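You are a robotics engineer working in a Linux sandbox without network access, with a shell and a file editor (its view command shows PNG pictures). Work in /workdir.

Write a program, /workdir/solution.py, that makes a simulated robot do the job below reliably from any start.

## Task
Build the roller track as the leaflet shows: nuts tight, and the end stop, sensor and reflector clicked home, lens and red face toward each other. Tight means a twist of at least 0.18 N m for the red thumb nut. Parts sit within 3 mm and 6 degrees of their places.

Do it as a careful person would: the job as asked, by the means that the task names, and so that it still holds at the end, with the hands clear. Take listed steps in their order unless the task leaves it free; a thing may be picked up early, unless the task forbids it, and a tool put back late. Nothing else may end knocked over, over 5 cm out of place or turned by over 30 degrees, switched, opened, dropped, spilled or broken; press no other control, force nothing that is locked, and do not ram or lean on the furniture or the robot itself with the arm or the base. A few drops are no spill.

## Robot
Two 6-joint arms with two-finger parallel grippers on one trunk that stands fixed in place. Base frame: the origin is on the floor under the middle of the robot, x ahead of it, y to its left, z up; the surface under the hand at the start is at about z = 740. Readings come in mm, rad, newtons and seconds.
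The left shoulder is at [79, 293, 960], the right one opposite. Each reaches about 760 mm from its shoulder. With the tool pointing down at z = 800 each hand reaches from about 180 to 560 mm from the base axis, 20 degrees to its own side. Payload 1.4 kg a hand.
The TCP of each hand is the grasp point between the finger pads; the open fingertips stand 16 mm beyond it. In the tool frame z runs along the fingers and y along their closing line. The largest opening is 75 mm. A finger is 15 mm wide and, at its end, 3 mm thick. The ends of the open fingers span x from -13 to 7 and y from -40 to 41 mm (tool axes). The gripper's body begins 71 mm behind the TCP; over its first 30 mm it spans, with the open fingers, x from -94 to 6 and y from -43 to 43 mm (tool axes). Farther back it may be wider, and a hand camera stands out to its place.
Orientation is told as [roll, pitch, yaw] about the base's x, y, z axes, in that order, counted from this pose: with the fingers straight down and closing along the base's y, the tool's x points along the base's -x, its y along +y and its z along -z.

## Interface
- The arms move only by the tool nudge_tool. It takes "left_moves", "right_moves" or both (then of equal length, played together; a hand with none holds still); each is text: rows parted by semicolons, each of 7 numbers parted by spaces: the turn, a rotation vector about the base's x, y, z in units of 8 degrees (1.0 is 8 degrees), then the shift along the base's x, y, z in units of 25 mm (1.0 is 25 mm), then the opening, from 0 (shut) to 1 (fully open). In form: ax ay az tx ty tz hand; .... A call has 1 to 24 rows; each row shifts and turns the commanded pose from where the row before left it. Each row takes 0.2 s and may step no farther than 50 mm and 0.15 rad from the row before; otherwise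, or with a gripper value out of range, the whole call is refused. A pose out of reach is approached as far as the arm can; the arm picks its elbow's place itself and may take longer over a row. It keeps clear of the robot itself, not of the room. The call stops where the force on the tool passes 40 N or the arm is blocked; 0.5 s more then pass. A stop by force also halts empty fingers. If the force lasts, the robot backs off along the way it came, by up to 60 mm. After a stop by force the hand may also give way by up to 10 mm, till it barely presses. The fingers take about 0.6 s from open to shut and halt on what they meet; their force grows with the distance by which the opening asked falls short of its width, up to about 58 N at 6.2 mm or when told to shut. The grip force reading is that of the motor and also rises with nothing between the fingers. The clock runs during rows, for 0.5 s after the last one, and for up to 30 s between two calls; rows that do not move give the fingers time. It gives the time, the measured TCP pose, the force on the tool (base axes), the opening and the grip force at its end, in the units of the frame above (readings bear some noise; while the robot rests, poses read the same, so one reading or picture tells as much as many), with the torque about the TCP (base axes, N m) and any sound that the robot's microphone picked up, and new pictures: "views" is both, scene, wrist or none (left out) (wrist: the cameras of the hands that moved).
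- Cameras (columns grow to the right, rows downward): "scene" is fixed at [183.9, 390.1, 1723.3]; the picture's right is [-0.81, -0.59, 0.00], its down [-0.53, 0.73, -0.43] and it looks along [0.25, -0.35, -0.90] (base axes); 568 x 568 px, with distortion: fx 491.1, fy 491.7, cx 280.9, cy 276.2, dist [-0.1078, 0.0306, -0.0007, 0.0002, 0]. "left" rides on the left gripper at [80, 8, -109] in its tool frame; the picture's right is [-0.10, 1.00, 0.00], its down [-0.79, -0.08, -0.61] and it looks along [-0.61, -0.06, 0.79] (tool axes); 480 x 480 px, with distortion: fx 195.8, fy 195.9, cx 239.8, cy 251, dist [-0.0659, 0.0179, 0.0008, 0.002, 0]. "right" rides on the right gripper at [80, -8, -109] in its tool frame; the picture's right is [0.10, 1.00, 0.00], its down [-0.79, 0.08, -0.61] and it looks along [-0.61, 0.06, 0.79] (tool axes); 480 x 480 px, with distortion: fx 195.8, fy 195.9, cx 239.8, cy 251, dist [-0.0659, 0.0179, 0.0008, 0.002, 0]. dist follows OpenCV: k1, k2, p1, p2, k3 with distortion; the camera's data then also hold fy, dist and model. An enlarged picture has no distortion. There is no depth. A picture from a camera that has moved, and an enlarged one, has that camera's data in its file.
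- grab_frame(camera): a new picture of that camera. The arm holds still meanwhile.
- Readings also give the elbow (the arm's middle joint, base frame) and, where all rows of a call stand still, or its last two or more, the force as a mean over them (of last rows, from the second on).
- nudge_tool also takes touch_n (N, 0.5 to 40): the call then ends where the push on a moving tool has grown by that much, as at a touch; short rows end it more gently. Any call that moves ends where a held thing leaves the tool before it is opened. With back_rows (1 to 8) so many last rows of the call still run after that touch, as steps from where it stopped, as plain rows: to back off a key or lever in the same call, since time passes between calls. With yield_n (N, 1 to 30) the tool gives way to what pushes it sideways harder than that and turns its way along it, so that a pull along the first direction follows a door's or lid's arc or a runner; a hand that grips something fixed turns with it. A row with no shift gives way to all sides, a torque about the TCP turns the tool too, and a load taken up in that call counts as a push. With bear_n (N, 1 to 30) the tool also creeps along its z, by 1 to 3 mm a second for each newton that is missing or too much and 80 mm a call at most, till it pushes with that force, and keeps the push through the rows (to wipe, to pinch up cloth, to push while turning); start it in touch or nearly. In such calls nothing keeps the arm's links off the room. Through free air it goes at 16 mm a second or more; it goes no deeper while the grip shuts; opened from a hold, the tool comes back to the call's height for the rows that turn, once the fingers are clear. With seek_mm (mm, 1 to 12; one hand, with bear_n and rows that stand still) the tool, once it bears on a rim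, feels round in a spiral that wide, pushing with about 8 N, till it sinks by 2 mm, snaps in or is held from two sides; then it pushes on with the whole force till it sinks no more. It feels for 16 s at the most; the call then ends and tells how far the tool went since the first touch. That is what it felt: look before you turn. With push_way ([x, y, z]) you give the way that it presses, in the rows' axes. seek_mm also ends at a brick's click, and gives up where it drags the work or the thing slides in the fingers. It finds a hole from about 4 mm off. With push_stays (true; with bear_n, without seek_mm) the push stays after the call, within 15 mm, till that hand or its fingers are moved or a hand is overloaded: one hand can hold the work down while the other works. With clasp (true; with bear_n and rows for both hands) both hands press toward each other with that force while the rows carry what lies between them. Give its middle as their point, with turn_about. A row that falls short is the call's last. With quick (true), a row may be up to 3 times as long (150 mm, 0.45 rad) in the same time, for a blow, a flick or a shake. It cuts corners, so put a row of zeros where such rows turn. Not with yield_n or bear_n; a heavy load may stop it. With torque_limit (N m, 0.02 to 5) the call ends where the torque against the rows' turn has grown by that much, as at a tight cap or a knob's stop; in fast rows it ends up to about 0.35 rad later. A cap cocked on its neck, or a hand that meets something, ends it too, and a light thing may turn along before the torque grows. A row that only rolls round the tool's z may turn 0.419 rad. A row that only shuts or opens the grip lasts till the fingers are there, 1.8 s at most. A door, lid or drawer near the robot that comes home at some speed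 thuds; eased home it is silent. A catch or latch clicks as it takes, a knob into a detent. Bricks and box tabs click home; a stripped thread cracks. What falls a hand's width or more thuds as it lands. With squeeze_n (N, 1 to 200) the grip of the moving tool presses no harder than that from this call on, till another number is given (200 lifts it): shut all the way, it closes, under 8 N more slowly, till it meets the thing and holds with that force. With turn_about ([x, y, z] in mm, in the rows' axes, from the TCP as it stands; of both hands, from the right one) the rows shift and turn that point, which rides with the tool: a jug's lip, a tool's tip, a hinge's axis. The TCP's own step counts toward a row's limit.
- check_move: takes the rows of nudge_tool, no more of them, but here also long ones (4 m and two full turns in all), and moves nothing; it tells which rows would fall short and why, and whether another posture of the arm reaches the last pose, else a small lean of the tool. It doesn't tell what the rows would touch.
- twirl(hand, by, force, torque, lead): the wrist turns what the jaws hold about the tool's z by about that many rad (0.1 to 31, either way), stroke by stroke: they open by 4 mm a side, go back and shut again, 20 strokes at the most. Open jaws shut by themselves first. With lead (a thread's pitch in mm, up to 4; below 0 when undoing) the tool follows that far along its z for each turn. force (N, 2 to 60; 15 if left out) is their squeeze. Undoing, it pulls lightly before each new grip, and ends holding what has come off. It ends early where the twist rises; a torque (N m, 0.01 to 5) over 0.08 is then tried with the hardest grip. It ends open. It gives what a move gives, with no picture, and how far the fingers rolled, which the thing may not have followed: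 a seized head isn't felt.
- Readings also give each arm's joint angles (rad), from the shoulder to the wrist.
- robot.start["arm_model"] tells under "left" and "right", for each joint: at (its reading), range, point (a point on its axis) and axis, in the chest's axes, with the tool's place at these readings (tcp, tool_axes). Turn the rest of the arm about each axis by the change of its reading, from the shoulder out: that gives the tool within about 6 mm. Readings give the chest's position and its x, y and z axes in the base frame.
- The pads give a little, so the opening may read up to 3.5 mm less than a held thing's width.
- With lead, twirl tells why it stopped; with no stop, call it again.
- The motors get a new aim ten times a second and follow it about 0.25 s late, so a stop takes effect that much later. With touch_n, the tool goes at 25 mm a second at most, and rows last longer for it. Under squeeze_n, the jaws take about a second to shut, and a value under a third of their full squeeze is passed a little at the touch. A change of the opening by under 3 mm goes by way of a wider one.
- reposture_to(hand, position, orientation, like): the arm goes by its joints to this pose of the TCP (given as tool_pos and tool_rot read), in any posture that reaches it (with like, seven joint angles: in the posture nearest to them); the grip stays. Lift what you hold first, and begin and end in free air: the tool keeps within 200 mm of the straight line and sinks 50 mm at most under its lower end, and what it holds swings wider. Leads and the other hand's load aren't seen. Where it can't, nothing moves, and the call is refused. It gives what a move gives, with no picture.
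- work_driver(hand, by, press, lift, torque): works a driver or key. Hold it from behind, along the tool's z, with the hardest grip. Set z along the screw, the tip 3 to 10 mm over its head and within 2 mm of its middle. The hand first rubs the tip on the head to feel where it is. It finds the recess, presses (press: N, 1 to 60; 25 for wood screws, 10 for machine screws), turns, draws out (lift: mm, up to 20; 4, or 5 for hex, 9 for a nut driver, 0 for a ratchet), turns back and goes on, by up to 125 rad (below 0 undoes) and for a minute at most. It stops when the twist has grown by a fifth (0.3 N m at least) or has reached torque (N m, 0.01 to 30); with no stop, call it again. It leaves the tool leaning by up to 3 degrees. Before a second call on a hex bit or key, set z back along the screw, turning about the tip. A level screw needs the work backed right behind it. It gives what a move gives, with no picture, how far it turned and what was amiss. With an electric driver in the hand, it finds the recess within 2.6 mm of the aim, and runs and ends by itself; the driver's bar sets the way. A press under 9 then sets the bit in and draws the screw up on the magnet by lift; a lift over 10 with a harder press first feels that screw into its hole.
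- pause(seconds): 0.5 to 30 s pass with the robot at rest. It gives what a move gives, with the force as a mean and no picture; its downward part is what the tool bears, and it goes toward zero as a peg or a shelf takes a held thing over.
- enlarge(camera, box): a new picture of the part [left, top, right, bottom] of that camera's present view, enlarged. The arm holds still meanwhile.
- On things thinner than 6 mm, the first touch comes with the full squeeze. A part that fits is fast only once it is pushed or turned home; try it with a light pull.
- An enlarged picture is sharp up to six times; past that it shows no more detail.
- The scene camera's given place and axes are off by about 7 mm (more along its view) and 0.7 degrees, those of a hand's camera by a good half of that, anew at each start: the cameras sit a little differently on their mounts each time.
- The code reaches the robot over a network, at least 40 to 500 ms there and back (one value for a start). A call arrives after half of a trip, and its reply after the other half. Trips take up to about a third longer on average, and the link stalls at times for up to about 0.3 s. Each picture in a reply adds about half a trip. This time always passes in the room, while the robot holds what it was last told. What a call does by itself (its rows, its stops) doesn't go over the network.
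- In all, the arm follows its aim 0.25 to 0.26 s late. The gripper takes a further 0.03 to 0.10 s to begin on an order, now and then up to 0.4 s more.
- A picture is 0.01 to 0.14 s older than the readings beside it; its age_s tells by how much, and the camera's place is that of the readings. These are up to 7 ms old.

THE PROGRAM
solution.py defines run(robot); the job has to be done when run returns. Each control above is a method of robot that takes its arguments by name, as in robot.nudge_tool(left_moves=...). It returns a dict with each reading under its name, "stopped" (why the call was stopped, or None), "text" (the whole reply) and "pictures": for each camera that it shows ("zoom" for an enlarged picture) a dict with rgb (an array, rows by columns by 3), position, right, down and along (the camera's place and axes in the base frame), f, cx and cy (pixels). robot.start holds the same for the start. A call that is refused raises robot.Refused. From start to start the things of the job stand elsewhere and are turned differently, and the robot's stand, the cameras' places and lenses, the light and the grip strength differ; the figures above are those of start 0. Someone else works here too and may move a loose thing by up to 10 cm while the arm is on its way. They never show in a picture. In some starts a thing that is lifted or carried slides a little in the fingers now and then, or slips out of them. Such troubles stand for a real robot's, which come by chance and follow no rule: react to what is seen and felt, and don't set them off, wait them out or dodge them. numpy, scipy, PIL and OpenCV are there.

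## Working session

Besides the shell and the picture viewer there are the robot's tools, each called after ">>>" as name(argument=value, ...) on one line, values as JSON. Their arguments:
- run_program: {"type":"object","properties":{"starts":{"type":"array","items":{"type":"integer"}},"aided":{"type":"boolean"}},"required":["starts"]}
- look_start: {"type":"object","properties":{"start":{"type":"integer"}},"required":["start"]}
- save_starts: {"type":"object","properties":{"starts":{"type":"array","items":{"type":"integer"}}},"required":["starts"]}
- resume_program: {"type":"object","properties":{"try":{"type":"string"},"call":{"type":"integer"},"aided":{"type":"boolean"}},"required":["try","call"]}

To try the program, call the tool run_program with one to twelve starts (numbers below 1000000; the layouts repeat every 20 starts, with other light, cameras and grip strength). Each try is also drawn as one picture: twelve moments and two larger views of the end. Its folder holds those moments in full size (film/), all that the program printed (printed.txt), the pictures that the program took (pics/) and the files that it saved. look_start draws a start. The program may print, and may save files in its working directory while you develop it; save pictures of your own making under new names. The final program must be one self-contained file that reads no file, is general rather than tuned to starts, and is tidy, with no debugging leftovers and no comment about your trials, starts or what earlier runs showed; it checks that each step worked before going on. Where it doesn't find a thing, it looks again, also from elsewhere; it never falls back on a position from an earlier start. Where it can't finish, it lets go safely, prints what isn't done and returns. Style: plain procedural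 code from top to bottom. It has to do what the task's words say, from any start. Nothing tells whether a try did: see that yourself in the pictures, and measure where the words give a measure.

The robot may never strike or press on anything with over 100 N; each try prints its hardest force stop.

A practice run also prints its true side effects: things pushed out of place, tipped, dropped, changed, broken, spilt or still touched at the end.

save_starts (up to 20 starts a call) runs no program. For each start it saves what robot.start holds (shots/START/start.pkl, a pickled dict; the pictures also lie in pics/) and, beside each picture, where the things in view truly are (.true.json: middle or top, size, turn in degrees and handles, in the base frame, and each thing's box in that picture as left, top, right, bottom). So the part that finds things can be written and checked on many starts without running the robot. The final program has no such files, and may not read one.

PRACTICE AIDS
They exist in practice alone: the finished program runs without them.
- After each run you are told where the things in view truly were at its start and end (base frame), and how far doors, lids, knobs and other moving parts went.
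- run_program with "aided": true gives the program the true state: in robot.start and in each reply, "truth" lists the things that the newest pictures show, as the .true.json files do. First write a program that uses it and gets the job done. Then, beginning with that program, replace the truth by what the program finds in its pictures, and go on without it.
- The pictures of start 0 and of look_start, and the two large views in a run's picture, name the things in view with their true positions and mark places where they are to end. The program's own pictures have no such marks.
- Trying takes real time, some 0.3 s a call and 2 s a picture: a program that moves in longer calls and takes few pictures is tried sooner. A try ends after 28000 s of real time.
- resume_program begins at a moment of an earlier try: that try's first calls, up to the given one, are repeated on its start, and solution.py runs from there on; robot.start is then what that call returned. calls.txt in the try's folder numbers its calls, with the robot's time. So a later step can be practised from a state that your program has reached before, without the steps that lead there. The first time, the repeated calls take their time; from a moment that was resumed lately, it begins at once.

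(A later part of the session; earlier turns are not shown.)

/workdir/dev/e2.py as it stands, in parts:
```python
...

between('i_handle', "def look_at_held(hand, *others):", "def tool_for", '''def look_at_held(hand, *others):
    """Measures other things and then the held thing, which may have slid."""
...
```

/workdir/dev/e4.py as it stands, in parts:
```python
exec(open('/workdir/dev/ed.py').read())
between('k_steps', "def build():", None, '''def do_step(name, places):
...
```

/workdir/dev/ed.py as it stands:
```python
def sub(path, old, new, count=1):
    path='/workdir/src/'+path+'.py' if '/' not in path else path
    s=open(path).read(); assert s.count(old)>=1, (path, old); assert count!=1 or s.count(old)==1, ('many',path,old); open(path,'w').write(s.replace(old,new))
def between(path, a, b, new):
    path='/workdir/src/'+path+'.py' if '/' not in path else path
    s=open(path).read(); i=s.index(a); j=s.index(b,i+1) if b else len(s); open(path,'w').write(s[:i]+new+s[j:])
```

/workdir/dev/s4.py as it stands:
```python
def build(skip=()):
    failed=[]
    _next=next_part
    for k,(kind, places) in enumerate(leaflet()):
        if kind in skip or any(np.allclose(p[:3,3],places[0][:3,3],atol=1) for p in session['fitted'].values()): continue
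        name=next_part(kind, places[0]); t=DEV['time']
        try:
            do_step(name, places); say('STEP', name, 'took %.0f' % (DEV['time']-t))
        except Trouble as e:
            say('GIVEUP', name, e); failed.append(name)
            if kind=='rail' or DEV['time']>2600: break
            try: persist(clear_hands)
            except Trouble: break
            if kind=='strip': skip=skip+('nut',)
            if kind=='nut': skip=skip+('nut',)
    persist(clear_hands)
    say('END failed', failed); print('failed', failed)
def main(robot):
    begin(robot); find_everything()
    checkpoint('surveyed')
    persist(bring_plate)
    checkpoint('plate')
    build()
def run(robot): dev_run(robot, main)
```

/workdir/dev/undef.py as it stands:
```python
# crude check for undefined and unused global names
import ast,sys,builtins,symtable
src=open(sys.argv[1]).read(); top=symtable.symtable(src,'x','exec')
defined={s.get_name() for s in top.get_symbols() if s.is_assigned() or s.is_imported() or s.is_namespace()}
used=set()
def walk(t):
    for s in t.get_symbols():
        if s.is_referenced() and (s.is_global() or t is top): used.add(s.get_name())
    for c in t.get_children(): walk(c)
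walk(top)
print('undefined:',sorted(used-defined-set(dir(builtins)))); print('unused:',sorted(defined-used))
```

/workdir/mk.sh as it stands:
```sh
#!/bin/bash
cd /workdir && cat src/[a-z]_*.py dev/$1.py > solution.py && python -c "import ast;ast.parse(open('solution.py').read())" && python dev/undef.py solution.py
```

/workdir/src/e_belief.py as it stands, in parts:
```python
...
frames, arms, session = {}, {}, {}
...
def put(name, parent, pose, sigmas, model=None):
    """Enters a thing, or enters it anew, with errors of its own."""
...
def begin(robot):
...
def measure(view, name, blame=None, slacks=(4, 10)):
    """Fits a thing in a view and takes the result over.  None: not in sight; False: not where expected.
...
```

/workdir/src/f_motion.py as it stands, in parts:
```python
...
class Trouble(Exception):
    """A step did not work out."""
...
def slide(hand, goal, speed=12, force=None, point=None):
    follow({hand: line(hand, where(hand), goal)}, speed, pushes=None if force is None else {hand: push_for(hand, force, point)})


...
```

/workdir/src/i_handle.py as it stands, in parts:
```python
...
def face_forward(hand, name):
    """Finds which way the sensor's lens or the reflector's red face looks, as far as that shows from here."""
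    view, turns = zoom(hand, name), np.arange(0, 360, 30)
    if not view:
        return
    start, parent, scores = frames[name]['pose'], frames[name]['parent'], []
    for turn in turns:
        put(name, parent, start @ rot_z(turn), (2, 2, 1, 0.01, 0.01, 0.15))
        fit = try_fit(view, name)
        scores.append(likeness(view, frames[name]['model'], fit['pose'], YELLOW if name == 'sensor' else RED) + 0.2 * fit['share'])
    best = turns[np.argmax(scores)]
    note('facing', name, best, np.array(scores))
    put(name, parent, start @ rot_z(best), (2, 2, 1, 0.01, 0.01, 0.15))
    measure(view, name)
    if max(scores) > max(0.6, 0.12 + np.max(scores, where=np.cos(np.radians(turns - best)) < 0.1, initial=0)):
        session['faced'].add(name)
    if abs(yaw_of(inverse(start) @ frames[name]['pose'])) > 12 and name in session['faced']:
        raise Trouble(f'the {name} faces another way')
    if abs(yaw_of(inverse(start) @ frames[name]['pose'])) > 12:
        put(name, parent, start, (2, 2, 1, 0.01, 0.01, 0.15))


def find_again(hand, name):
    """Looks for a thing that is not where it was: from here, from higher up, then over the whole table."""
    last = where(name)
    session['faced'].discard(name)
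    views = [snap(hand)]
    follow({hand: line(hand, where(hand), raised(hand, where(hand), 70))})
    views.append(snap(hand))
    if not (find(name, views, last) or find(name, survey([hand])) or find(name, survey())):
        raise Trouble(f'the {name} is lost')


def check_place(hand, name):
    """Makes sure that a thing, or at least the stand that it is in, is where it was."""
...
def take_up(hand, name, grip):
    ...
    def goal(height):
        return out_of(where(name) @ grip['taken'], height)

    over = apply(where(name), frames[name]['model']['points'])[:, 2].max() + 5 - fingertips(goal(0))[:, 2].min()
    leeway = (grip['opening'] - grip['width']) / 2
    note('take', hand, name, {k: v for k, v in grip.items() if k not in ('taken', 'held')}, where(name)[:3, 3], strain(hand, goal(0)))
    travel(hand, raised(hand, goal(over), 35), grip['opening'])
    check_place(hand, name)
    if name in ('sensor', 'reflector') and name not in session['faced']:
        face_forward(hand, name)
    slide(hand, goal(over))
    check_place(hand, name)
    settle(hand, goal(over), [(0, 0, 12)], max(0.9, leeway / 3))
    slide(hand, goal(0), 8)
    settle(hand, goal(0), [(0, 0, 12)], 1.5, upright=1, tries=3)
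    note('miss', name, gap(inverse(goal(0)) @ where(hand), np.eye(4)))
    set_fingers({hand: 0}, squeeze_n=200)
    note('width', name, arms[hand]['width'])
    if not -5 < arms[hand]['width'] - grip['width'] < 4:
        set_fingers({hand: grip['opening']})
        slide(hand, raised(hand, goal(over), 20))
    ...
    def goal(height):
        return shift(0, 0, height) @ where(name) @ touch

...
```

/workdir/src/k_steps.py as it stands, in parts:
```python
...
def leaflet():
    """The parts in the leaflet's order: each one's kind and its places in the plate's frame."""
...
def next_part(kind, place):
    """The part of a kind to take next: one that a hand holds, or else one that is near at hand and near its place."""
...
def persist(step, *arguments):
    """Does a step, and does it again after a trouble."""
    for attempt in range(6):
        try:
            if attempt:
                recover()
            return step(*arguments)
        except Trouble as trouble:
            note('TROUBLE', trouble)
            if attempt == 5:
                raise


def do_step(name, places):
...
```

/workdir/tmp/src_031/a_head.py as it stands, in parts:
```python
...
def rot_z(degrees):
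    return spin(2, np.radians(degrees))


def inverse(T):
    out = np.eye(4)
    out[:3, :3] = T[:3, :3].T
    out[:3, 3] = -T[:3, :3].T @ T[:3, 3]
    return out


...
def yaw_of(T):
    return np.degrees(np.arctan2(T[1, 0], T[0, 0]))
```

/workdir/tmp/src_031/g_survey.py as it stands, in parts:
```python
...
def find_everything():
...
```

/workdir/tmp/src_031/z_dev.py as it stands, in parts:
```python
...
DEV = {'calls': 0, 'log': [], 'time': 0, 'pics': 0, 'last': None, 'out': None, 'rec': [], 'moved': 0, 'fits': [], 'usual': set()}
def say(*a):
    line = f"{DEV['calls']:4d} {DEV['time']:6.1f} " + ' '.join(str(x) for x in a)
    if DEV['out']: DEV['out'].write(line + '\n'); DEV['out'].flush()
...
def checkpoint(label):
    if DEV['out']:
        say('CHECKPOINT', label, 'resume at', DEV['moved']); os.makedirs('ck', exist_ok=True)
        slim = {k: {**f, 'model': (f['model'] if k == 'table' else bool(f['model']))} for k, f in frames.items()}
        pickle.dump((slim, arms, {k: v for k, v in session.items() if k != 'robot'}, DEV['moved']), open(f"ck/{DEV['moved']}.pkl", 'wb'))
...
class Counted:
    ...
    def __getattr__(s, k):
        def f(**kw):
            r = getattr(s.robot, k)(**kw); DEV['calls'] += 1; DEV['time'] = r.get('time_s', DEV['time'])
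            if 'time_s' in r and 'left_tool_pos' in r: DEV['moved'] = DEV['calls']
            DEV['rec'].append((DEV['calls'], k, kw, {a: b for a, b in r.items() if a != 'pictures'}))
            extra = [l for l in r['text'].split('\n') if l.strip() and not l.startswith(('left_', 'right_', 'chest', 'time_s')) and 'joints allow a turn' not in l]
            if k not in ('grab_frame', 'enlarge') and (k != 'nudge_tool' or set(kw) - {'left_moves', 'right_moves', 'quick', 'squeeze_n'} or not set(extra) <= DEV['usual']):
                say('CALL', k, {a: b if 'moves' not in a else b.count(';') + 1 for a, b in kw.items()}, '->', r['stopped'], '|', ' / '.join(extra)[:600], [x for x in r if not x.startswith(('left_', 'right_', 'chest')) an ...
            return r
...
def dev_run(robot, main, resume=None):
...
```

```bash
cd /workdir && cat > /tmp/e3.py <<'EOF'
exec(open('/workdir/dev/ed.py').read())
between('i_handle', "    put(name, parent, start @ rot_z(best), (2, 2, 1", "def find_again", '''    if max(scores) > 0.12 + np.max(scores, where=np.cos(np.radians(turns - best)) < 0.1, initial=0.5):
        session['faced'].add(name)
    put(name, parent, start @ rot_z(best * (name in session['faced'])), (2, 2, 1, 0.01, 0.01, 0.15))
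    measure(view, name)
    if abs(yaw_of(inverse(start) @ frames[name]['pose'])) > 12:
        raise Trouble(f'the {name} faces another way')


def facing_unknown(name):
    return name in ('sensor', 'reflector') and name not in session['faced']


''')
sub('i_handle', '''    if name in ('sensor', 'reflector') and name not in session['faced']:
        face_forward(hand, name)
    slide(hand, goal(over))
    check_place(hand, name)
''', '''    if facing_unknown(name):
        face_forward(hand, name)
    slide(hand, goal(over))
    check_place(hand, name)
    if facing_unknown(name) and grip['final']:
        face_forward(hand, name)
        if facing_unknown(name):
            raise Trouble(f'the {name} cannot be made out')
''')
sub('k_steps', "for attempt in range(6):", "for attempt in range(7):")
sub('k_steps', "if attempt == 5:", "if attempt == 6:")
EOF
python /tmp/e3.py && cat > dev/build.py <<'EOF'
def build(skip=()):
    failed=[]
    for k,(kind, places) in enumerate(leaflet()):
        if kind in skip or any(np.allclose(p[:3,3],places[0][:3,3],atol=1) for p in session['fitted'].values()): continue
        name=next_part(kind, places[0]); t=DEV['time']
        try:
            do_step(name, places); say('STEP', name, 'took %.0f' % (DEV['time']-t))
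        except Trouble as e:
            say('GIVEUP', name, e); failed.append(name)
            if kind=='rail' or DEV['time']>2000 or len(failed)>1: break
            try: persist(clear_hands)
            except Trouble: break
            if kind=='strip': skip=skip+('nut',)
            if kind=='nut': skip=skip+('nut',)
    persist(clear_hands)
    say('END failed', failed); print('failed', failed, 'sim %.0f cpu %.0f' % (DEV['time'], time.process_time()))
EOF
(cat dev/build.py; cat <<'EOF'
def main(robot):
    begin(robot); find_everything()
    checkpoint('surveyed')
    persist(bring_plate)
    checkpoint('plate')
    build()
def run(robot): dev_run(robot, main)
EOF
) > dev/s4.py && ./mk.sh s4 && python - <<'EOF'
import re
s=open('/workdir/src/z_dev.py').read()
if 'TOO LONG' not in s:
    s=s.replace("            r = getattr(s.robot, k)(**kw);","            if DEV['time'] > 2900: raise RuntimeError('TOO LONG')\n            r = getattr(s.robot, k)(**kw);")
    open('/workdir/src/z_dev.py','w').write(s)
EOF
./mk.sh s4; python dev/t44.py 4 5 6 8 9 12 13 14 15 17 19 16 2>&1 | cut -c1-260
```

```text
undefined: []
unused: ['run', 'sigmas_of']
undefined: []
unused: ['run', 'sigmas_of']
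L 4 plate [442. -35.] 2
     34 s
L 5 plate [445.  32.] 0
     25 s
L 6 plate [434. -85.] 2
     27 s
L 8 plate [441. -36.] 4
     strip 2:drag60@35/0.1; strip 1:r10/0.4LEAN7 park(570,-420,0)r10/0.0; strip 2:drag20@23/0.0; strip 2:r20/0.8LEAN7 -> r20/0.1
     31 s
L 9 plate [444.  22.] 4
     38 s
L 12 plate [443. -28.] 4
     strip 2:drag40@35/0.0; nut 2:r30/0.0 park(590,-200,0)r30/0.0; strip 2:drag60@26/0.0; strip 2:r0/0.1LEAN7 -> r0/0.0
     34 s
L 13 plate [441.  16.] 2
     30 s
L 14 plate [442.  60.] 2
     nut 1:r15/0.0 park(370,-200,0)r15/0.0; nut 4:r0/0.0 park(510,-460,0)r0/0.0; strip 1:drag40@17/0.0; strip 1:r20/0.7 -> r20/0.9
     34 s
L 15 plate [444. -74.] 4
     32 s
L 17 plate [432. -88.] 4
     40 s
L 19 plate [442. -31.] 2
     30 s
L 16 plate [430.  83.] 0
     nut 1:r0/0.0 park(490,-440,0)r0/0.0; nut 2:r0/0.0 park(330,-200,0)r0/0.0; strip 1:drag40@11/0.0; strip 1:r30/0.5 -> r30/0.3
     sensor:r45/0.2 park(550,-480,0)r45/0.0; strip 2:drag80@44/0.1; strip 2:drag60@23/0.0; strip 2:r10/0.8 -> r10/0.2
     35 s
```

```bash
cd /workdir && ./mk.sh s4 && rm -rf tmp/src_032 && cp -r src tmp/src_032 && ls runs | tail -3 && tail -8 solution.py
```

```text
undefined: []
unused: ['run', 'sigmas_of']
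031_start31
031_start36
031_start38
    say('END failed', failed); print('failed', failed, 'sim %.0f cpu %.0f' % (DEV['time'], time.process_time()))
def main(robot):
    begin(robot); find_everything()
    checkpoint('surveyed')
    persist(bring_plate)
    checkpoint('plate')
    build()
def run(robot): dev_run(robot, main)
```

>>> run_program(starts=[44,45,46,48,49,52,53,54,55,57,59,56])

```text
start 44: the program ran to its end; ended at 731 s after 507 calls; force stops 0; side effects: none; picture: runs/032_start44/film.png
truly, at the start (base frame, mm): notched rail middle [692.0, 376.0, 757.0], turned -90.0 degrees; guide strip middle [622.0, -450.0, 746.0], turned 105.0 degrees; notched rail middle [638.0, 305.0, 757.0], turned -86.0 degrees; guide strip middle [791.0, -413.0, 746.0], turned -71.0 degrees; steel roller middle [496.0, 371.0, 760.0], turned -123.0 degrees; steel roller middle [536.0, 431.0, 760.0], turned -123.0 degrees; steel roller middle [418.0, 251.0, 760.0], turned -123.0 degrees; steel roller middle [477.0, 341.0, 760.0], turned -123.0 degrees; orange roller middle [437.0, 281.0, 760.0], turned -123.0 degrees; steel roller middle [457.0, 311.0, 760.0], turned -123.0 degrees; orange roller middle [516.0, 401.0, 760.0], turned -123.0 degrees; red thumb nut middle [368.0, -36.0, 747.0], turned 176.0 degrees; red thumb nut middle [540.0, -249.0, 747.0], turned 156.0 degrees; red thumb nut middle [543.0, -442.0, 747.0], turned -19.0 degrees; red thumb nut middle [337.0, -395.0, 747.0], turned 95.0 degrees; end stop middle [422.0, -391.0, 776.0], turned -91.0 degrees
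truly, at the end (base frame, mm): notched rail middle [386.0, -31.0, 769.0], turned 90.0 degrees; guide strip middle [511.0, -33.0, 792.0], turned -90.0 degrees; notched rail middle [510.0, -31.0, 769.0], turned -90.0 degrees; guide strip middle [654.0, -463.0, 746.0], turned -71.0 degrees; steel roller middle [448.0, 34.0, 779.0], turned -90.0 degrees; steel roller middle [445.0, 65.0, 779.0], turned -90.0 degrees; steel roller middle [447.0, -94.0, 779.0], turned -90.0 degrees; steel roller middle [449.0, 1.0, 779.0], turned -90.0 degrees; orange roller middle [447.0, -126.0, 779.0], turned -90.0 degrees; steel roller middle [446.0, -31.0, 779.0], turned -90.0 degrees; orange roller middle [446.0, -63.0, 779.0], turned -90.0 degrees; red thumb nut middle [333.0, -236.0, 747.0], turned -109.0 degrees; red thumb nut middle [540.0, -249.0, 747.0], turned 156.0 degrees; red thumb nut middle [543.0, -442.0, 747.0], turned -19.0 degrees; red thumb nut middle [337.0, -395.0, 747.0], turned 95.0 degrees; end stop middle [422.0, -391.0, 776.0], turned -91.0 degrees
^^^^^^^^
  File "solution.py", line 942, in raised
    raise Trouble('there is no way up from here')
<run_path>.Trouble: there is no way up from here

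real 905 s

start 45: the program ran to its end; ended at 1805 s after 1138 calls; force stops 0; side effects: none; picture: runs/032_start45/film.png
truly, at the start (base frame, mm): notched rail middle [566.0, 374.0, 757.0], turned -92.0 degrees; guide strip middle [590.0, -422.0, 746.0], turned 93.0 degrees; notched rail middle [642.0, 456.0, 757.0], turned 74.0 degrees; guide strip middle [754.0, -376.0, 746.0], turned 141.0 degrees; steel roller middle [437.0, 427.0, 760.0], turned -104.0 degrees; steel roller middle [455.0, 496.0, 760.0], turned -104.0 degrees; steel roller middle [402.0, 288.0, 760.0], turned -104.0 degrees; steel roller middle [428.0, 392.0, 760.0], turned -104.0 degrees; orange roller middle [411.0, 322.0, 760.0], turned -104.0 degrees; steel roller middle [420.0, 358.0, 760.0], turned -104.0 degrees; orange roller middle [446.0, 462.0, 760.0], turned -104.0 degrees; red thumb nut middle [519.0, -349.0, 747.0], turned 129.0 degrees; red thumb nut middle [562.0, -224.0, 747.0], turned -162.0 degrees; red thumb nut middle [349.0, -242.0, 747.0], turned -8.0 degrees; red thumb nut middle [500.0, -428.0, 747.0], turned -98.0 degrees; end stop middle [417.0, -326.0, 776.0], turned -91.0 degrees
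truly, at the end (base frame, mm): notched rail middle [516.0, 22.0, 769.0], turned 90.0 degrees; guide strip middle [515.0, 20.0, 792.0], turned -90.0 degrees; notched rail middle [392.0, 22.0, 769.0], turned -90.0 degrees; guide strip middle [392.0, 21.0, 792.0], turned -90.0 degrees; steel roller middle [453.0, 86.0, 779.0], turned -90.0 degrees; steel roller middle [452.0, 118.0, 779.0], turned -90.0 degrees; steel roller middle [455.0, -41.0, 779.0], turned -90.0 degrees; steel roller middle [454.0, 54.0, 779.0], turned -90.0 degrees; orange roller middle [454.0, -73.0, 779.0], turned -90.0 degrees; steel roller middle [455.0, 23.0, 779.0], turned -90.0 degrees; orange roller middle [453.0, -10.0, 779.0], turned -90.0 degrees; red thumb nut middle [516.0, -104.0, 805.0], turned 95.0 degrees; red thumb nut middle [392.0, 146.0, 805.0], turned -149.0 degrees; red thumb nut middle [516.0, 146.0, 805.0], turned -20.0 degrees; red thumb nut middle [392.0, -104.0, 805.0], turned 85.0 degrees; end stop middle [454.0, -135.0, 782.0], turned -90.0 degrees
failed [] sim 1805 cpu 129
real 2661 s

start 46: the program ran to its end; ended at 1940 s after 1214 calls; force stops 0; side effects: none; picture: runs/032_start46/film.png
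truly, at the start (base frame, mm): notched rail middle [526.0, 320.0, 757.0], turned 105.0 degrees; guide strip middle [603.0, -438.0, 746.0], turned 86.0 degrees; notched rail middle [707.0, 240.0, 757.0], turned -96.0 degrees; guide strip middle [667.0, -435.0, 746.0], turned 86.0 degrees; steel roller middle [397.0, 269.0, 760.0], turned -90.0 degrees; steel roller middle [398.0, 341.0, 760.0], turned -90.0 degrees; steel roller middle [396.0, 126.0, 760.0], turned -90.0 degrees; steel roller middle [397.0, 233.0, 760.0], turned -90.0 degrees; orange roller middle [396.0, 161.0, 760.0], turned -90.0 degrees; steel roller middle [397.0, 198.0, 760.0], turned -90.0 degrees; orange roller middle [398.0, 305.0, 760.0], turned -90.0 degrees; red thumb nut middle [543.0, -311.0, 747.0], turned -142.0 degrees; red thumb nut middle [352.0, -316.0, 747.0], turned 72.0 degrees; red thumb nut middle [381.0, -227.0, 747.0], turned -8.0 degrees; red thumb nut middle [525.0, -440.0, 747.0], turned 115.0 degrees; end stop middle [427.0, -437.0, 776.0], turned -92.0 degrees
truly, at the end (base frame, mm): notched rail middle [498.0, -78.0, 769.0], turned 91.0 degrees; guide strip middle [499.0, -80.0, 792.0], turned -90.0 degrees; notched rail middle [374.0, -80.0, 769.0], turned 91.0 degrees; guide strip middle [374.0, -80.0, 792.0], turned -89.0 degrees; steel roller middle [434.0, -15.0, 779.0], turned -89.0 degrees; steel roller middle [432.0, 17.0, 779.0], turned -89.0 degrees; steel roller middle [435.0, -143.0, 779.0], turned -89.0 degrees; steel roller middle [433.0, -47.0, 779.0], turned -89.0 degrees; orange roller middle [435.0, -175.0, 779.0], turned -89.0 degrees; steel roller middle [436.0, -79.0, 779.0], turned -89.0 degrees; orange roller middle [434.0, -111.0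, 779.0], turned -89.0 degrees; red thumb nut middle [500.0, -204.0, 805.0], turned 9.0 degrees; red thumb nut middle [497.0, 46.0, 805.0], turned -23.0 degrees; red thumb nut middle [373.0, 44.0, 805.0], turned 158.0 degrees; red thumb nut middle [376.0, -206.0, 805.0], turned 120.0 degrees; end stop middle [439.0, -236.0, 782.0], turned -88.0 degrees
failed ['sensor'] sim 1940 cpu 149
real 2925 s

start 48: the program ran to its end; ended at 1673 s after 1080 calls; force stops 0; side effects: none; picture: runs/032_start48/film.png
truly, at the start (base frame, mm): notched rail middle [541.0, 359.0, 757.0], turned -93.0 degrees; guide strip middle [609.0, -408.0, 746.0], turned -88.0 degrees; notched rail middle [735.0, 349.0, 757.0], turned 178.0 degrees; guide strip middle [686.0, -141.0, 746.0], turned -84.0 degrees; steel roller middle [404.0, 365.0, 760.0], turned -98.0 degrees; steel roller middle [413.0, 436.0, 760.0], turned -98.0 degrees; steel roller middle [385.0, 223.0, 760.0], turned -98.0 degrees; steel roller middle [399.0, 329.0, 760.0], turned -98.0 degrees; orange roller middle [389.0, 258.0, 760.0], turned -98.0 degrees; steel roller middle [394.0, 294.0, 760.0], turned -98.0 degrees; orange roller middle [408.0, 401.0, 760.0], turned -98.0 degrees; red thumb nut middle [511.0, -389.0, 747.0], turned -126.0 degrees; red thumb nut middle [377.0, 58.0, 747.0], turned 151.0 degrees; red thumb nut middle [368.0, -98.0, 747.0], turned 100.0 degrees; red thumb nut middle [365.0, -496.0, 747.0], turned 139.0 degrees; end stop middle [409.0, -418.0, 776.0], turned -91.0 degrees
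truly, at the end (base frame, mm): notched rail middle [513.0, -30.0, 769.0], turned 90.0 degrees; guide strip middle [389.0, -32.0, 792.0], turned 90.0 degrees; notched rail middle [389.0, -30.0, 769.0], turned 90.0 degrees; guide strip middle [514.0, -32.0, 792.0], turned -90.0 degrees; steel roller middle [450.0, 34.0, 779.0], turned -90.0 degrees; steel roller middle [449.0, 66.0, 779.0], turned -90.0 degrees; steel roller middle [450.0, -94.0, 779.0], turned -90.0 degrees; steel roller middle [449.0, 2.0, 779.0], turned -90.0 degrees; orange roller middle [450.0, -126.0, 779.0], turned -90.0 degrees; steel roller middle [449.0, -30.0, 779.0], turned -90.0 degrees; orange roller middle [450.0, -62.0, 779.0], turned -90.0 degrees; red thumb nut middle [389.0, -156.0, 805.0], turned 115.0 degrees; red thumb nut middle [514.0, 94.0, 805.0], turned 120.0 degrees; red thumb nut middle [390.0, 94.0, 805.0], turned 105.0 degrees; red thumb nut middle [513.0, -156.0, 805.0], turned -25.0 degrees; end stop middle [451.0, -187.0, 782.0], turned -90.0 degrees
failed [] sim 1673 cpu 132
real 2412 s

start 49: the program ran to its end; ended at 1439 s after 757 calls; force stops 0; side effects: none; picture: runs/032_start49/film.png
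truly, at the start (base frame, mm): notched rail middle [746.0, 301.0, 757.0], turned -92.0 degrees; guide strip middle [622.0, -354.0, 746.0], turned -86.0 degrees; notched rail middle [602.0, 415.0, 757.0], turned -80.0 degrees; guide strip middle [712.0, -356.0, 746.0], turned 101.0 degrees; steel roller middle [467.0, 378.0, 760.0], turned -95.0 degrees; steel roller middle [473.0, 450.0, 760.0], turned -95.0 degrees; steel roller middle [455.0, 235.0, 760.0], turned -95.0 degrees; steel roller middle [464.0, 342.0, 760.0], turned -95.0 degrees; orange roller middle [458.0, 270.0, 760.0], turned -95.0 degrees; steel roller middle [461.0, 307.0, 760.0], turned -95.0 degrees; orange roller middle [470.0, 414.0, 760.0], turned -95.0 degrees; red thumb nut middle [412.0, -71.0, 747.0], turned 125.0 degrees; red thumb nut middle [378.0, -316.0, 747.0], turned 44.0 degrees; red thumb nut middle [449.0, -417.0, 747.0], turned 18.0 degrees; red thumb nut middle [553.0, -415.0, 747.0], turned 6.0 degrees; end stop middle [538.0, -338.0, 776.0], turned -67.0 degrees
truly, at the end (base frame, mm): notched rail middle [385.0, 21.0, 769.0], turned -91.0 degrees; guide strip middle [510.0, 20.0, 792.0], turned 89.0 degrees; notched rail middle [509.0, 20.0, 769.0], turned 89.0 degrees; guide strip middle [385.0, 20.0, 792.0], turned -91.0 degrees; steel roller middle [448.0, 84.0, 779.0], turned -91.0 degrees; steel roller middle [449.0, 116.0, 779.0], turned -91.0 degrees; steel roller middle [445.0, -43.0, 779.0], turned -91.0 degrees; steel roller middle [447.0, 53.0, 779.0], turned -91.0 degrees; orange roller middle [445.0, -75.0, 779.0], turned -91.0 degrees; steel roller middle [445.0, 21.0, 779.0], turned -91.0 degrees; orange roller middle [445.0, -11.0, 779.0], turned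 -91.0 degrees; red thumb nut middle [411.0, -261.0, 747.0], turned 110.0 degrees; red thumb nut middle [439.0, 173.0, 759.0], turned -135.0 degrees; red thumb nut middle [449.0, -417.0, 747.0], turned 18.0 degrees; red thumb nut middle [553.0, -415.0, 747.0], turned 6.0 degrees; end stop middle [446.0, -136.0, 782.0], turned -90.0 degrees
failed ['nut 1'] sim 1438 cpu 388
real 1949 s

start 52: the program ran to its end; ended at 193 s after 133 calls; force stops 0; side effects: none; picture: runs/032_start52/film.png
truly, at the start (base frame, mm): notched rail middle [695.0, 317.0, 757.0], turned -84.0 degrees; guide strip middle [686.0, -400.0, 746.0], turned -96.0 degrees; notched rail middle [567.0, 362.0, 757.0], turned -67.0 degrees; guide strip middle [532.0, -354.0, 746.0], turned 90.0 degrees; steel roller middle [409.0, 347.0, 760.0], turned -86.0 degrees; steel roller middle [404.0, 419.0, 760.0], turned -86.0 degrees; steel roller middle [418.0, 204.0, 760.0], turned -86.0 degrees; steel roller middle [411.0, 311.0, 760.0], turned -86.0 degrees; orange roller middle [416.0, 240.0, 760.0], turned -86.0 degrees; steel roller middle [414.0, 276.0, 760.0], turned -86.0 degrees; orange roller middle [406.0, 383.0, 760.0], turned -86.0 degrees; red thumb nut middle [609.0, -364.0, 747.0], turned -118.0 degrees; red thumb nut middle [348.0, -204.0, 747.0], turned 105.0 degrees; red thumb nut middle [335.0, -493.0, 747.0], turned 119.0 degrees; red thumb nut middle [343.0, -371.0, 747.0], turned 56.0 degrees; end stop middle [437.0, -405.0, 776.0], turned -92.0 degrees
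truly, at the end (base frame, mm): notched rail middle [695.0, 317.0, 757.0], turned -84.0 degrees; guide strip middle [686.0, -400.0, 746.0], turned -96.0 degrees; notched rail middle [538.0, 380.0, 757.0], turned -57.0 degrees; guide strip middle [532.0, -354.0, 746.0], turned 90.0 degrees; steel roller middle [409.0, 347.0, 760.0], turned -86.0 degrees; steel roller middle [404.0, 419.0, 760.0], turned -86.0 degrees; steel roller middle [418.0, 204.0, 760.0], turned -86.0 degrees; steel roller middle [411.0, 311.0, 760.0], turned -86.0 degrees; orange roller middle [416.0, 240.0, 760.0], turned -86.0 degrees; steel roller middle [414.0, 276.0, 760.0], turned -86.0 degrees; orange roller middle [406.0, 383.0, 760.0], turned -86.0 degrees; red thumb nut middle [609.0, -364.0, 747.0], turned -118.0 degrees; red thumb nut middle [356.0, -318.0, 747.0], turned 120.0 degrees; red thumb nut middle [335.0, -493.0, 747.0], turned 119.0 degrees; red thumb nut middle [343.0, -371.0, 747.0], turned 56.0 degrees; end stop middle [437.0, -405.0, 776.0], turned -92.0 degrees
failed ['rail 1'] sim 193 cpu 31
real 221 s

start 53: the program ran to its end; ended at 1806 s after 1136 calls; force stops 0; side effects: none; picture: runs/032_start53/film.png
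truly, at the start (base frame, mm): notched rail middle [618.0, 384.0, 757.0], turned -90.0 degrees; guide strip middle [589.0, -340.0, 746.0], turned -94.0 degrees; notched rail middle [722.0, 426.0, 757.0], turned 111.0 degrees; guide strip middle [687.0, -327.0, 746.0], turned 74.0 degrees; steel roller middle [453.0, 423.0, 760.0], turned -86.0 degrees; steel roller middle [447.0, 494.0, 760.0], turned -86.0 degrees; steel roller middle [464.0, 280.0, 760.0], turned -86.0 degrees; steel roller middle [455.0, 387.0, 760.0], turned -86.0 degrees; orange roller middle [461.0, 315.0, 760.0], turned -86.0 degrees; steel roller middle [458.0, 352.0, 760.0], turned -86.0 degrees; orange roller middle [450.0, 458.0, 760.0], turned -86.0 degrees; red thumb nut middle [519.0, -198.0, 747.0], turned 84.0 degrees; red thumb nut middle [518.0, -466.0, 747.0], turned -155.0 degrees; red thumb nut middle [539.0, -323.0, 747.0], turned 17.0 degrees; red thumb nut middle [353.0, -88.0, 747.0], turned -74.0 degrees; end stop middle [431.0, -372.0, 776.0], turned -89.0 degrees
truly, at the end (base frame, mm): notched rail middle [512.0, 18.0, 769.0], turned 89.0 degrees; guide strip middle [513.0, 17.0, 792.0], turned 89.0 degrees; notched rail middle [388.0, 20.0, 769.0], turned -91.0 degrees; guide strip middle [388.0, 19.0, 792.0], turned 89.0 degrees; steel roller middle [451.0, 83.0, 779.0], turned -91.0 degrees; steel roller middle [451.0, 115.0, 779.0], turned -91.0 degrees; steel roller middle [449.0, -44.0, 779.0], turned -91.0 degrees; steel roller middle [450.0, 52.0, 779.0], turned -91.0 degrees; orange roller middle [448.0, -77.0, 779.0], turned -91.0 degrees; steel roller middle [450.0, 20.0, 779.0], turned -91.0 degrees; orange roller middle [448.0, -12.0, 779.0], turned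 -91.0 degrees; red thumb nut middle [391.0, 144.0, 805.0], turned 141.0 degrees; red thumb nut middle [387.0, -106.0, 805.0], turned 46.0 degrees; red thumb nut middle [511.0, -108.0, 805.0], turned -170.0 degrees; red thumb nut middle [515.0, 142.0, 805.0], turned -88.0 degrees; end stop middle [448.0, -138.0, 782.0], turned -91.0 degrees
failed [] sim 1806 cpu 151
real 2670 s

start 54: the program ran to its end; ended at 1818 s after 1167 calls; force stops 0; side effects: none; picture: runs/032_start54/film.png
truly, at the start (base frame, mm): notched rail middle [584.0, 423.0, 757.0], turned -87.0 degrees; guide strip middle [617.0, -273.0, 746.0], turned -93.0 degrees; notched rail middle [685.0, 432.0, 757.0], turned -87.0 degrees; guide strip middle [742.0, -335.0, 746.0], turned 107.0 degrees; steel roller middle [403.0, 436.0, 760.0], turned -73.0 degrees; steel roller middle [382.0, 504.0, 760.0], turned -73.0 degrees; steel roller middle [445.0, 299.0, 760.0], turned -73.0 degrees; steel roller middle [414.0, 401.0, 760.0], turned -73.0 degrees; orange roller middle [435.0, 332.0, 760.0], turned -73.0 degrees; steel roller middle [424.0, 368.0, 760.0], turned -73.0 degrees; orange roller middle [392.0, 470.0, 760.0], turned -73.0 degrees; red thumb nut middle [348.0, 135.0, 747.0], turned -95.0 degrees; red thumb nut middle [541.0, -416.0, 747.0], turned 9.0 degrees; red thumb nut middle [364.0, -143.0, 747.0], turned 30.0 degrees; red thumb nut middle [553.0, -168.0, 747.0], turned 144.0 degrees; end stop middle [439.0, -308.0, 776.0], turned -94.0 degrees
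truly, at the end (base frame, mm): notched rail middle [497.0, 70.0, 769.0], turned -89.0 degrees; guide strip middle [496.0, 68.0, 792.0], turned -89.0 degrees; notched rail middle [372.0, 68.0, 769.0], turned 91.0 degrees; guide strip middle [373.0, 67.0, 792.0], turned -89.0 degrees; steel roller middle [434.0, 133.0, 779.0], turned -89.0 degrees; steel roller middle [432.0, 165.0, 779.0], turned -90.0 degrees; steel roller middle [436.0, 6.0, 779.0], turned -89.0 degrees; steel roller middle [433.0, 101.0, 779.0], turned -90.0 degrees; orange roller middle [435.0, -27.0, 779.0], turned -89.0 degrees; steel roller middle [433.0, 70.0, 779.0], turned -90.0 degrees; orange roller middle [435.0, 38.0, 779.0], turned -89.0 degrees; red thumb nut middle [496.0, 194.0, 805.0], turned -18.0 degrees; red thumb nut middle [375.0, -57.0, 805.0], turned -90.0 degrees; red thumb nut middle [372.0, 193.0, 805.0], turned -25.0 degrees; red thumb nut middle [499.0, -56.0, 805.0], turned 110.0 degrees; end stop middle [437.0, -88.0, 782.0], turned -89.0 degrees
failed [] sim 1818 cpu 141
real 2603 s

start 55: the program ran to its end; ended at 1786 s after 1164 calls; force stops 0; side effects: none; picture: runs/032_start55/film.png
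truly, at the start (base frame, mm): notched rail middle [605.0, 261.0, 757.0], turned -93.0 degrees; guide strip middle [696.0, -251.0, 746.0], turned 78.0 degrees; notched rail middle [661.0, 302.0, 757.0], turned 89.0 degrees; guide strip middle [599.0, -422.0, 746.0], turned 77.0 degrees; steel roller middle [435.0, 313.0, 760.0], turned -83.0 degrees; steel roller middle [426.0, 384.0, 760.0], turned -83.0 degrees; steel roller middle [453.0, 171.0, 760.0], turned -83.0 degrees; steel roller middle [440.0, 277.0, 760.0], turned -83.0 degrees; orange roller middle [449.0, 205.0, 760.0], turned -83.0 degrees; steel roller middle [444.0, 242.0, 760.0], turned -83.0 degrees; orange roller middle [431.0, 348.0, 760.0], turned -83.0 degrees; red thumb nut middle [353.0, -82.0, 747.0], turned -156.0 degrees; red thumb nut middle [489.0, -463.0, 747.0], turned 1.0 degrees; red thumb nut middle [367.0, -519.0, 747.0], turned -124.0 degrees; red thumb nut middle [462.0, -519.0, 747.0], turned -139.0 degrees; end stop middle [425.0, -455.0, 776.0], turned -90.0 degrees
truly, at the end (base frame, mm): notched rail middle [506.0, -77.0, 769.0], turned -90.0 degrees; guide strip middle [381.0, -79.0, 792.0], turned 90.0 degrees; notched rail middle [381.0, -78.0, 769.0], turned -90.0 degrees; guide strip middle [507.0, -79.0, 792.0], turned -90.0 degrees; steel roller middle [443.0, -13.0, 779.0], turned -90.0 degrees; steel roller middle [441.0, 19.0, 779.0], turned -90.0 degrees; steel roller middle [442.0, -141.0, 779.0], turned -90.0 degrees; steel roller middle [443.0, -45.0, 779.0], turned -90.0 degrees; orange roller middle [442.0, -174.0, 779.0], turned -90.0 degrees; steel roller middle [441.0, -77.0, 779.0], turned -90.0 degrees; orange roller middle [444.0, -109.0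, 779.0], turned -90.0 degrees; red thumb nut middle [505.0, 47.0, 805.0], turned -14.0 degrees; red thumb nut middle [506.0, -203.0, 805.0], turned 6.0 degrees; red thumb nut middle [381.0, 46.0, 805.0], turned -85.0 degrees; red thumb nut middle [382.0, -204.0, 805.0], turned -72.0 degrees; end stop middle [444.0, -234.0, 782.0], turned -90.0 degrees
failed [] sim 1786 cpu 144
real 2597 s

start 57: the program ran to its end; ended at 1769 s after 1209 calls; force stops 0; side effects: none; picture: runs/032_start57/film.png
truly, at the start (base frame, mm): notched rail middle [699.0, 224.0, 757.0], turned 91.0 degrees; guide strip middle [602.0, -412.0, 746.0], turned -94.0 degrees; notched rail middle [638.0, 265.0, 757.0], turned -89.0 degrees; guide strip middle [694.0, -427.0, 746.0], turned 72.0 degrees; steel roller middle [496.0, 305.0, 760.0], turned -114.0 degrees; steel roller middle [526.0, 371.0, 760.0], turned -114.0 degrees; steel roller middle [437.0, 174.0, 760.0], turned -114.0 degrees; steel roller middle [481.0, 272.0, 760.0], turned -114.0 degrees; orange roller middle [452.0, 206.0, 760.0], turned -114.0 degrees; steel roller middle [467.0, 240.0, 760.0], turned -114.0 degrees; orange roller middle [511.0, 338.0, 760.0], turned -114.0 degrees; red thumb nut middle [677.0, -95.0, 747.0], turned 167.0 degrees; red thumb nut middle [343.0, -83.0, 747.0], turned 88.0 degrees; red thumb nut middle [685.0, -212.0, 747.0], turned -94.0 degrees; red thumb nut middle [401.0, -540.0, 747.0], turned -11.0 degrees; end stop middle [512.0, -456.0, 776.0], turned -70.0 degrees
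truly, at the end (base frame, mm): notched rail middle [378.0, -80.0, 769.0], turned 89.0 degrees; guide strip middle [502.0, -81.0, 792.0], turned 89.0 degrees; notched rail middle [502.0, -81.0, 769.0], turned -91.0 degrees; guide strip middle [378.0, -80.0, 792.0], turned 89.0 degrees; steel roller middle [441.0, -16.0, 779.0], turned -91.0 degrees; steel roller middle [442.0, 15.0, 779.0], turned -91.0 degrees; steel roller middle [437.0, -144.0, 779.0], turned -91.0 degrees; steel roller middle [440.0, -48.0, 779.0], turned -91.0 degrees; orange roller middle [439.0, -177.0, 779.0], turned -91.0 degrees; steel roller middle [439.0, -80.0, 779.0], turned -91.0 degrees; orange roller middle [438.0, -112.0, 779.0], turned -91.0 degrees; red thumb nut middle [483.0, -97.0, 794.0], turned -108.0 degrees; red thumb nut middle [504.0, 43.0, 805.0], turned -20.0 degrees; red thumb nut middle [501.0, -207.0, 805.0], turned -171.0 degrees; red thumb nut middle [380.0, 45.0, 805.0], turned -78.0 degrees; end stop middle [512.0, -456.0, 776.0], turned -70.0 degrees
m
    points, gaps = apply(T, model['points'][::4]), {}
                            ~~~~~^^^^^^^^^^
TypeError: 'NoneType' object is not subscriptable

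real 2574 s

start 59: the program ran to its end; ended at 1763 s after 1080 calls; force stops 0; side effects: none; picture: runs/032_start59/film.png
truly, at the start (base frame, mm): notched rail middle [576.0, 356.0, 757.0], turned -89.0 degrees; guide strip middle [345.0, -267.0, 746.0], turned 91.0 degrees; notched rail middle [641.0, 353.0, 757.0], turned -95.0 degrees; guide strip middle [513.0, -509.0, 746.0], turned 4.0 degrees; steel roller middle [441.0, 379.0, 760.0], turned -93.0 degrees; steel roller middle [444.0, 451.0, 760.0], turned -93.0 degrees; steel roller middle [434.0, 236.0, 760.0], turned -93.0 degrees; steel roller middle [439.0, 343.0, 760.0], turned -93.0 degrees; orange roller middle [435.0, 271.0, 760.0], turned -93.0 degrees; steel roller middle [437.0, 308.0, 760.0], turned -93.0 degrees; orange roller middle [443.0, 415.0, 760.0], turned -93.0 degrees; red thumb nut middle [332.0, -454.0, 747.0], turned 2.0 degrees; red thumb nut middle [645.0, -259.0, 747.0], turned 41.0 degrees; red thumb nut middle [692.0, -188.0, 747.0], turned -123.0 degrees; red thumb nut middle [591.0, -317.0, 747.0], turned 126.0 degrees; end stop middle [425.0, -387.0, 776.0], turned -97.0 degrees
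truly, at the end (base frame, mm): notched rail middle [515.0, -28.0, 769.0], turned 90.0 degrees; guide strip middle [516.0, -30.0, 792.0], turned -90.0 degrees; notched rail middle [391.0, -28.0, 769.0], turned -90.0 degrees; guide strip middle [391.0, -30.0, 792.0], turned 90.0 degrees; steel roller middle [452.0, 36.0, 779.0], turned -90.0 degrees; steel roller middle [452.0, 67.0, 779.0], turned -90.0 degrees; steel roller middle [451.0, -92.0, 779.0], turned -90.0 degrees; steel roller middle [451.0, 4.0, 779.0], turned -90.0 degrees; orange roller middle [452.0, -124.0, 779.0], turned -90.0 degrees; steel roller middle [451.0, -28.0, 779.0], turned -90.0 degrees; orange roller middle [455.0, -60.0, 779.0], turned -90.0 degrees; red thumb nut middle [516.0, 96.0, 805.0], turned -66.0 degrees; red thumb nut middle [515.0, -154.0, 805.0], turned 6.0 degrees; red thumb nut middle [391.0, -154.0, 805.0], turned -21.0 degrees; red thumb nut middle [392.0, 96.0, 805.0], turned -177.0 degrees; end stop middle [453.0, -185.0, 782.0], turned -90.0 degrees
failed [] sim 1763 cpu 134
real 2547 s

start 56: the program ran to its end; ended at 2003 s after 1131 calls; force stops 0; side effects: none; picture: runs/032_start56/film.png
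truly, at the start (base frame, mm): notched rail middle [559.0, 417.0, 757.0], turned 91.0 degrees; guide strip middle [570.0, -260.0, 746.0], turned -87.0 degrees; notched rail middle [628.0, 419.0, 757.0], turned -84.0 degrees; guide strip middle [706.0, -351.0, 746.0], turned -104.0 degrees; steel roller middle [430.0, 441.0, 760.0], turned -93.0 degrees; steel roller middle [433.0, 513.0, 760.0], turned -93.0 degrees; steel roller middle [423.0, 298.0, 760.0], turned -93.0 degrees; steel roller middle [428.0, 405.0, 760.0], turned -93.0 degrees; orange roller middle [425.0, 333.0, 760.0], turned -93.0 degrees; steel roller middle [427.0, 370.0, 760.0], turned -93.0 degrees; orange roller middle [431.0, 477.0, 760.0], turned -93.0 degrees; red thumb nut middle [491.0, -410.0, 747.0], turned 111.0 degrees; red thumb nut middle [505.0, -202.0, 747.0], turned 148.0 degrees; red thumb nut middle [348.0, -296.0, 747.0], turned 111.0 degrees; red thumb nut middle [507.0, -271.0, 747.0], turned -119.0 degrees; end stop middle [425.0, -305.0, 776.0], turned -90.0 degrees
truly, at the end (base frame, mm): notched rail middle [486.0, 69.0, 769.0], turned -92.0 degrees; guide strip middle [487.0, 67.0, 792.0], turned 88.0 degrees; notched rail middle [362.0, 73.0, 769.0], turned 88.0 degrees; guide strip middle [363.0, 71.0, 792.0], turned -92.0 degrees; steel roller middle [426.0, 134.0, 779.0], turned -92.0 degrees; steel roller middle [426.0, 166.0, 779.0], turned -92.0 degrees; steel roller middle [421.0, 7.0, 779.0], turned -92.0 degrees; steel roller middle [427.0, 103.0, 779.0], turned -92.0 degrees; orange roller middle [420.0, -25.0, 779.0], turned -92.0 degrees; steel roller middle [426.0, 71.0, 779.0], turned -92.0 degrees; orange roller middle [422.0, 39.0, 779.0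], turned -92.0 degrees; red thumb nut middle [483.0, -57.0, 805.0], turned 110.0 degrees; red thumb nut middle [491.0, 193.0, 805.0], turned -38.0 degrees; red thumb nut middle [367.0, 197.0, 805.0], turned 26.0 degrees; red thumb nut middle [359.0, -53.0, 805.0], turned 21.0 degrees; end stop middle [420.0, -86.0, 782.0], turned -92.0 degrees
failed [] sim 2003 cpu 130
real 2844 s
```

```bash
cd /workdir; for r in runs/032_*; do echo "== $r"; grep -h -e TROUBLE -e GIVEUP -e 'Error' $r/log.txt | cut -c1-150; done
```

```text
== runs/032_start44
 487  710.5 TROUBLE there is no way up from here
 488  711.5 TROUBLE there is no way up from here
 489  712.6 TROUBLE there is no way up from here
 490  713.6 TROUBLE there is no way up from here
 491  714.6 TROUBLE there is no way up from here
 492  715.6 TROUBLE there is no way up from here
 493  716.6 TROUBLE there is no way up from here
 493  716.6 GIVEUP strip 2 there is no way up from here
 494  717.6 TROUBLE there is no way up from here
 495  718.6 TROUBLE there is no way up from here
 496  719.6 TROUBLE there is no way up from here
 497  720.6 TROUBLE there is no way up from here
 498  721.6 TROUBLE there is no way up from here
 499  722.6 TROUBLE there is no way up from here
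 500  723.6 TROUBLE there is no way up from here
 501  724.6 TROUBLE there is no way up from here
 502  725.6 TROUBLE there is no way up from here
 503  726.6 TROUBLE there is no way up from here
 504  727.6 TROUBLE there is no way up from here
 505  728.6 TROUBLE there is no way up from here
 506  729.6 TROUBLE there is no way up from here
 507  730.6 TROUBLE there is no way up from here
== runs/032_start45
1035 1647.1 TROUBLE the sensor faces another way
1074 1708.1 TROUBLE the arm did not get there: out of reach, approached as far as the arm can: row 1
== runs/032_start46
1121 1815.1 TROUBLE the sensor cannot be made out
1129 1824.8 TROUBLE the sensor cannot be made out
1137 1834.4 TROUBLE the sensor cannot be made out
1145 1844.4 TROUBLE the sensor cannot be made out
1153 1853.9 TROUBLE the sensor cannot be made out
1161 1863.8 TROUBLE the sensor cannot be made out
1169 1873.9 TROUBLE the sensor cannot be made out
1169 1873.9 GIVEUP sensor the sensor cannot be made out
== runs/032_start48
== runs/032_start49
 557  987.4 TROUBLE the nut 1 had moved
 619 1083.6 TROUBLE the nut 1 has not stayed in its place
 630 1137.1 TROUBLE there is no way to fetch the nut 1
 632 1171.0 TROUBLE there is no way to fetch the nut 1
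 634 1204.5 TROUBLE there is no way to fetch the nut 1
 634 1204.5 TROUBLE there is no way to fetch the nut 1
 634 1204.5 TROUBLE there is no way to fetch the nut 1
 634 1204.5 GIVEUP nut 1 there is no way to fetch the nut 1
== runs/032_start52
  25   46.6 TROUBLE the sensor faces another way
  93  146.0 TROUBLE the arm did not get there: stopped in row 9 (left hand): the held thing left the tool; the commanded pose is now the measured one
 102  155.2 TROUBLE the rail 1 had moved
 108  161.3 TROUBLE the rail 1 had moved
 113  166.2 TROUBLE the rail 1 had moved
 118  171.6 TROUBLE the rail 1 had moved
 123  177.0 TROUBLE the rail 1 had moved
 130  184.5 TROUBLE the rail 1 had moved
 130  184.5 GIVEUP rail 1 the rail 1 had moved
== runs/032_start53
 139  209.9 TROUBLE the arm did not get there: stopped in row 5 (left hand): the held thing left the tool; the commanded pose is now the measured one
 507  784.8 TROUBLE the nut 1 had moved
 514  794.0 TROUBLE the nut 1 had moved
 523  805.0 TROUBLE the nut 1 had moved
1070 1701.3 TROUBLE the sensor faces another way
== runs/032_start54
 975 1549.1 TROUBLE the nut 2 does not run down the stud
1049 1656.7 TROUBLE the sensor faces another way
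1125 1758.5 TROUBLE the arm did not get there: stopped in row 2 (right hand): the arm was blocked; the commanded pose is now the measured one
== runs/032_start55
 514  732.1 TROUBLE the strip 2 had moved
 523  748.3 TROUBLE the strip 2 had moved
 531  763.4 TROUBLE the strip 2 had moved
== runs/032_start56
 797 1407.6 TROUBLE the fingers missed the nut 3
== runs/032_start57
  25   41.5 TROUBLE the sensor faces another way
  93  131.8 TROUBLE the rail 2 had moved
 544  770.3 TROUBLE the strip 2 had moved
 582  830.2 TROUBLE the fingers missed the strip 2
 851 1243.1 TROUBLE the nut 2 does not go in
1209 1768.6 TROUBLE the nut 4 is lost
TypeError: 'NoneType' object is not subscriptable
== runs/032_start59
```

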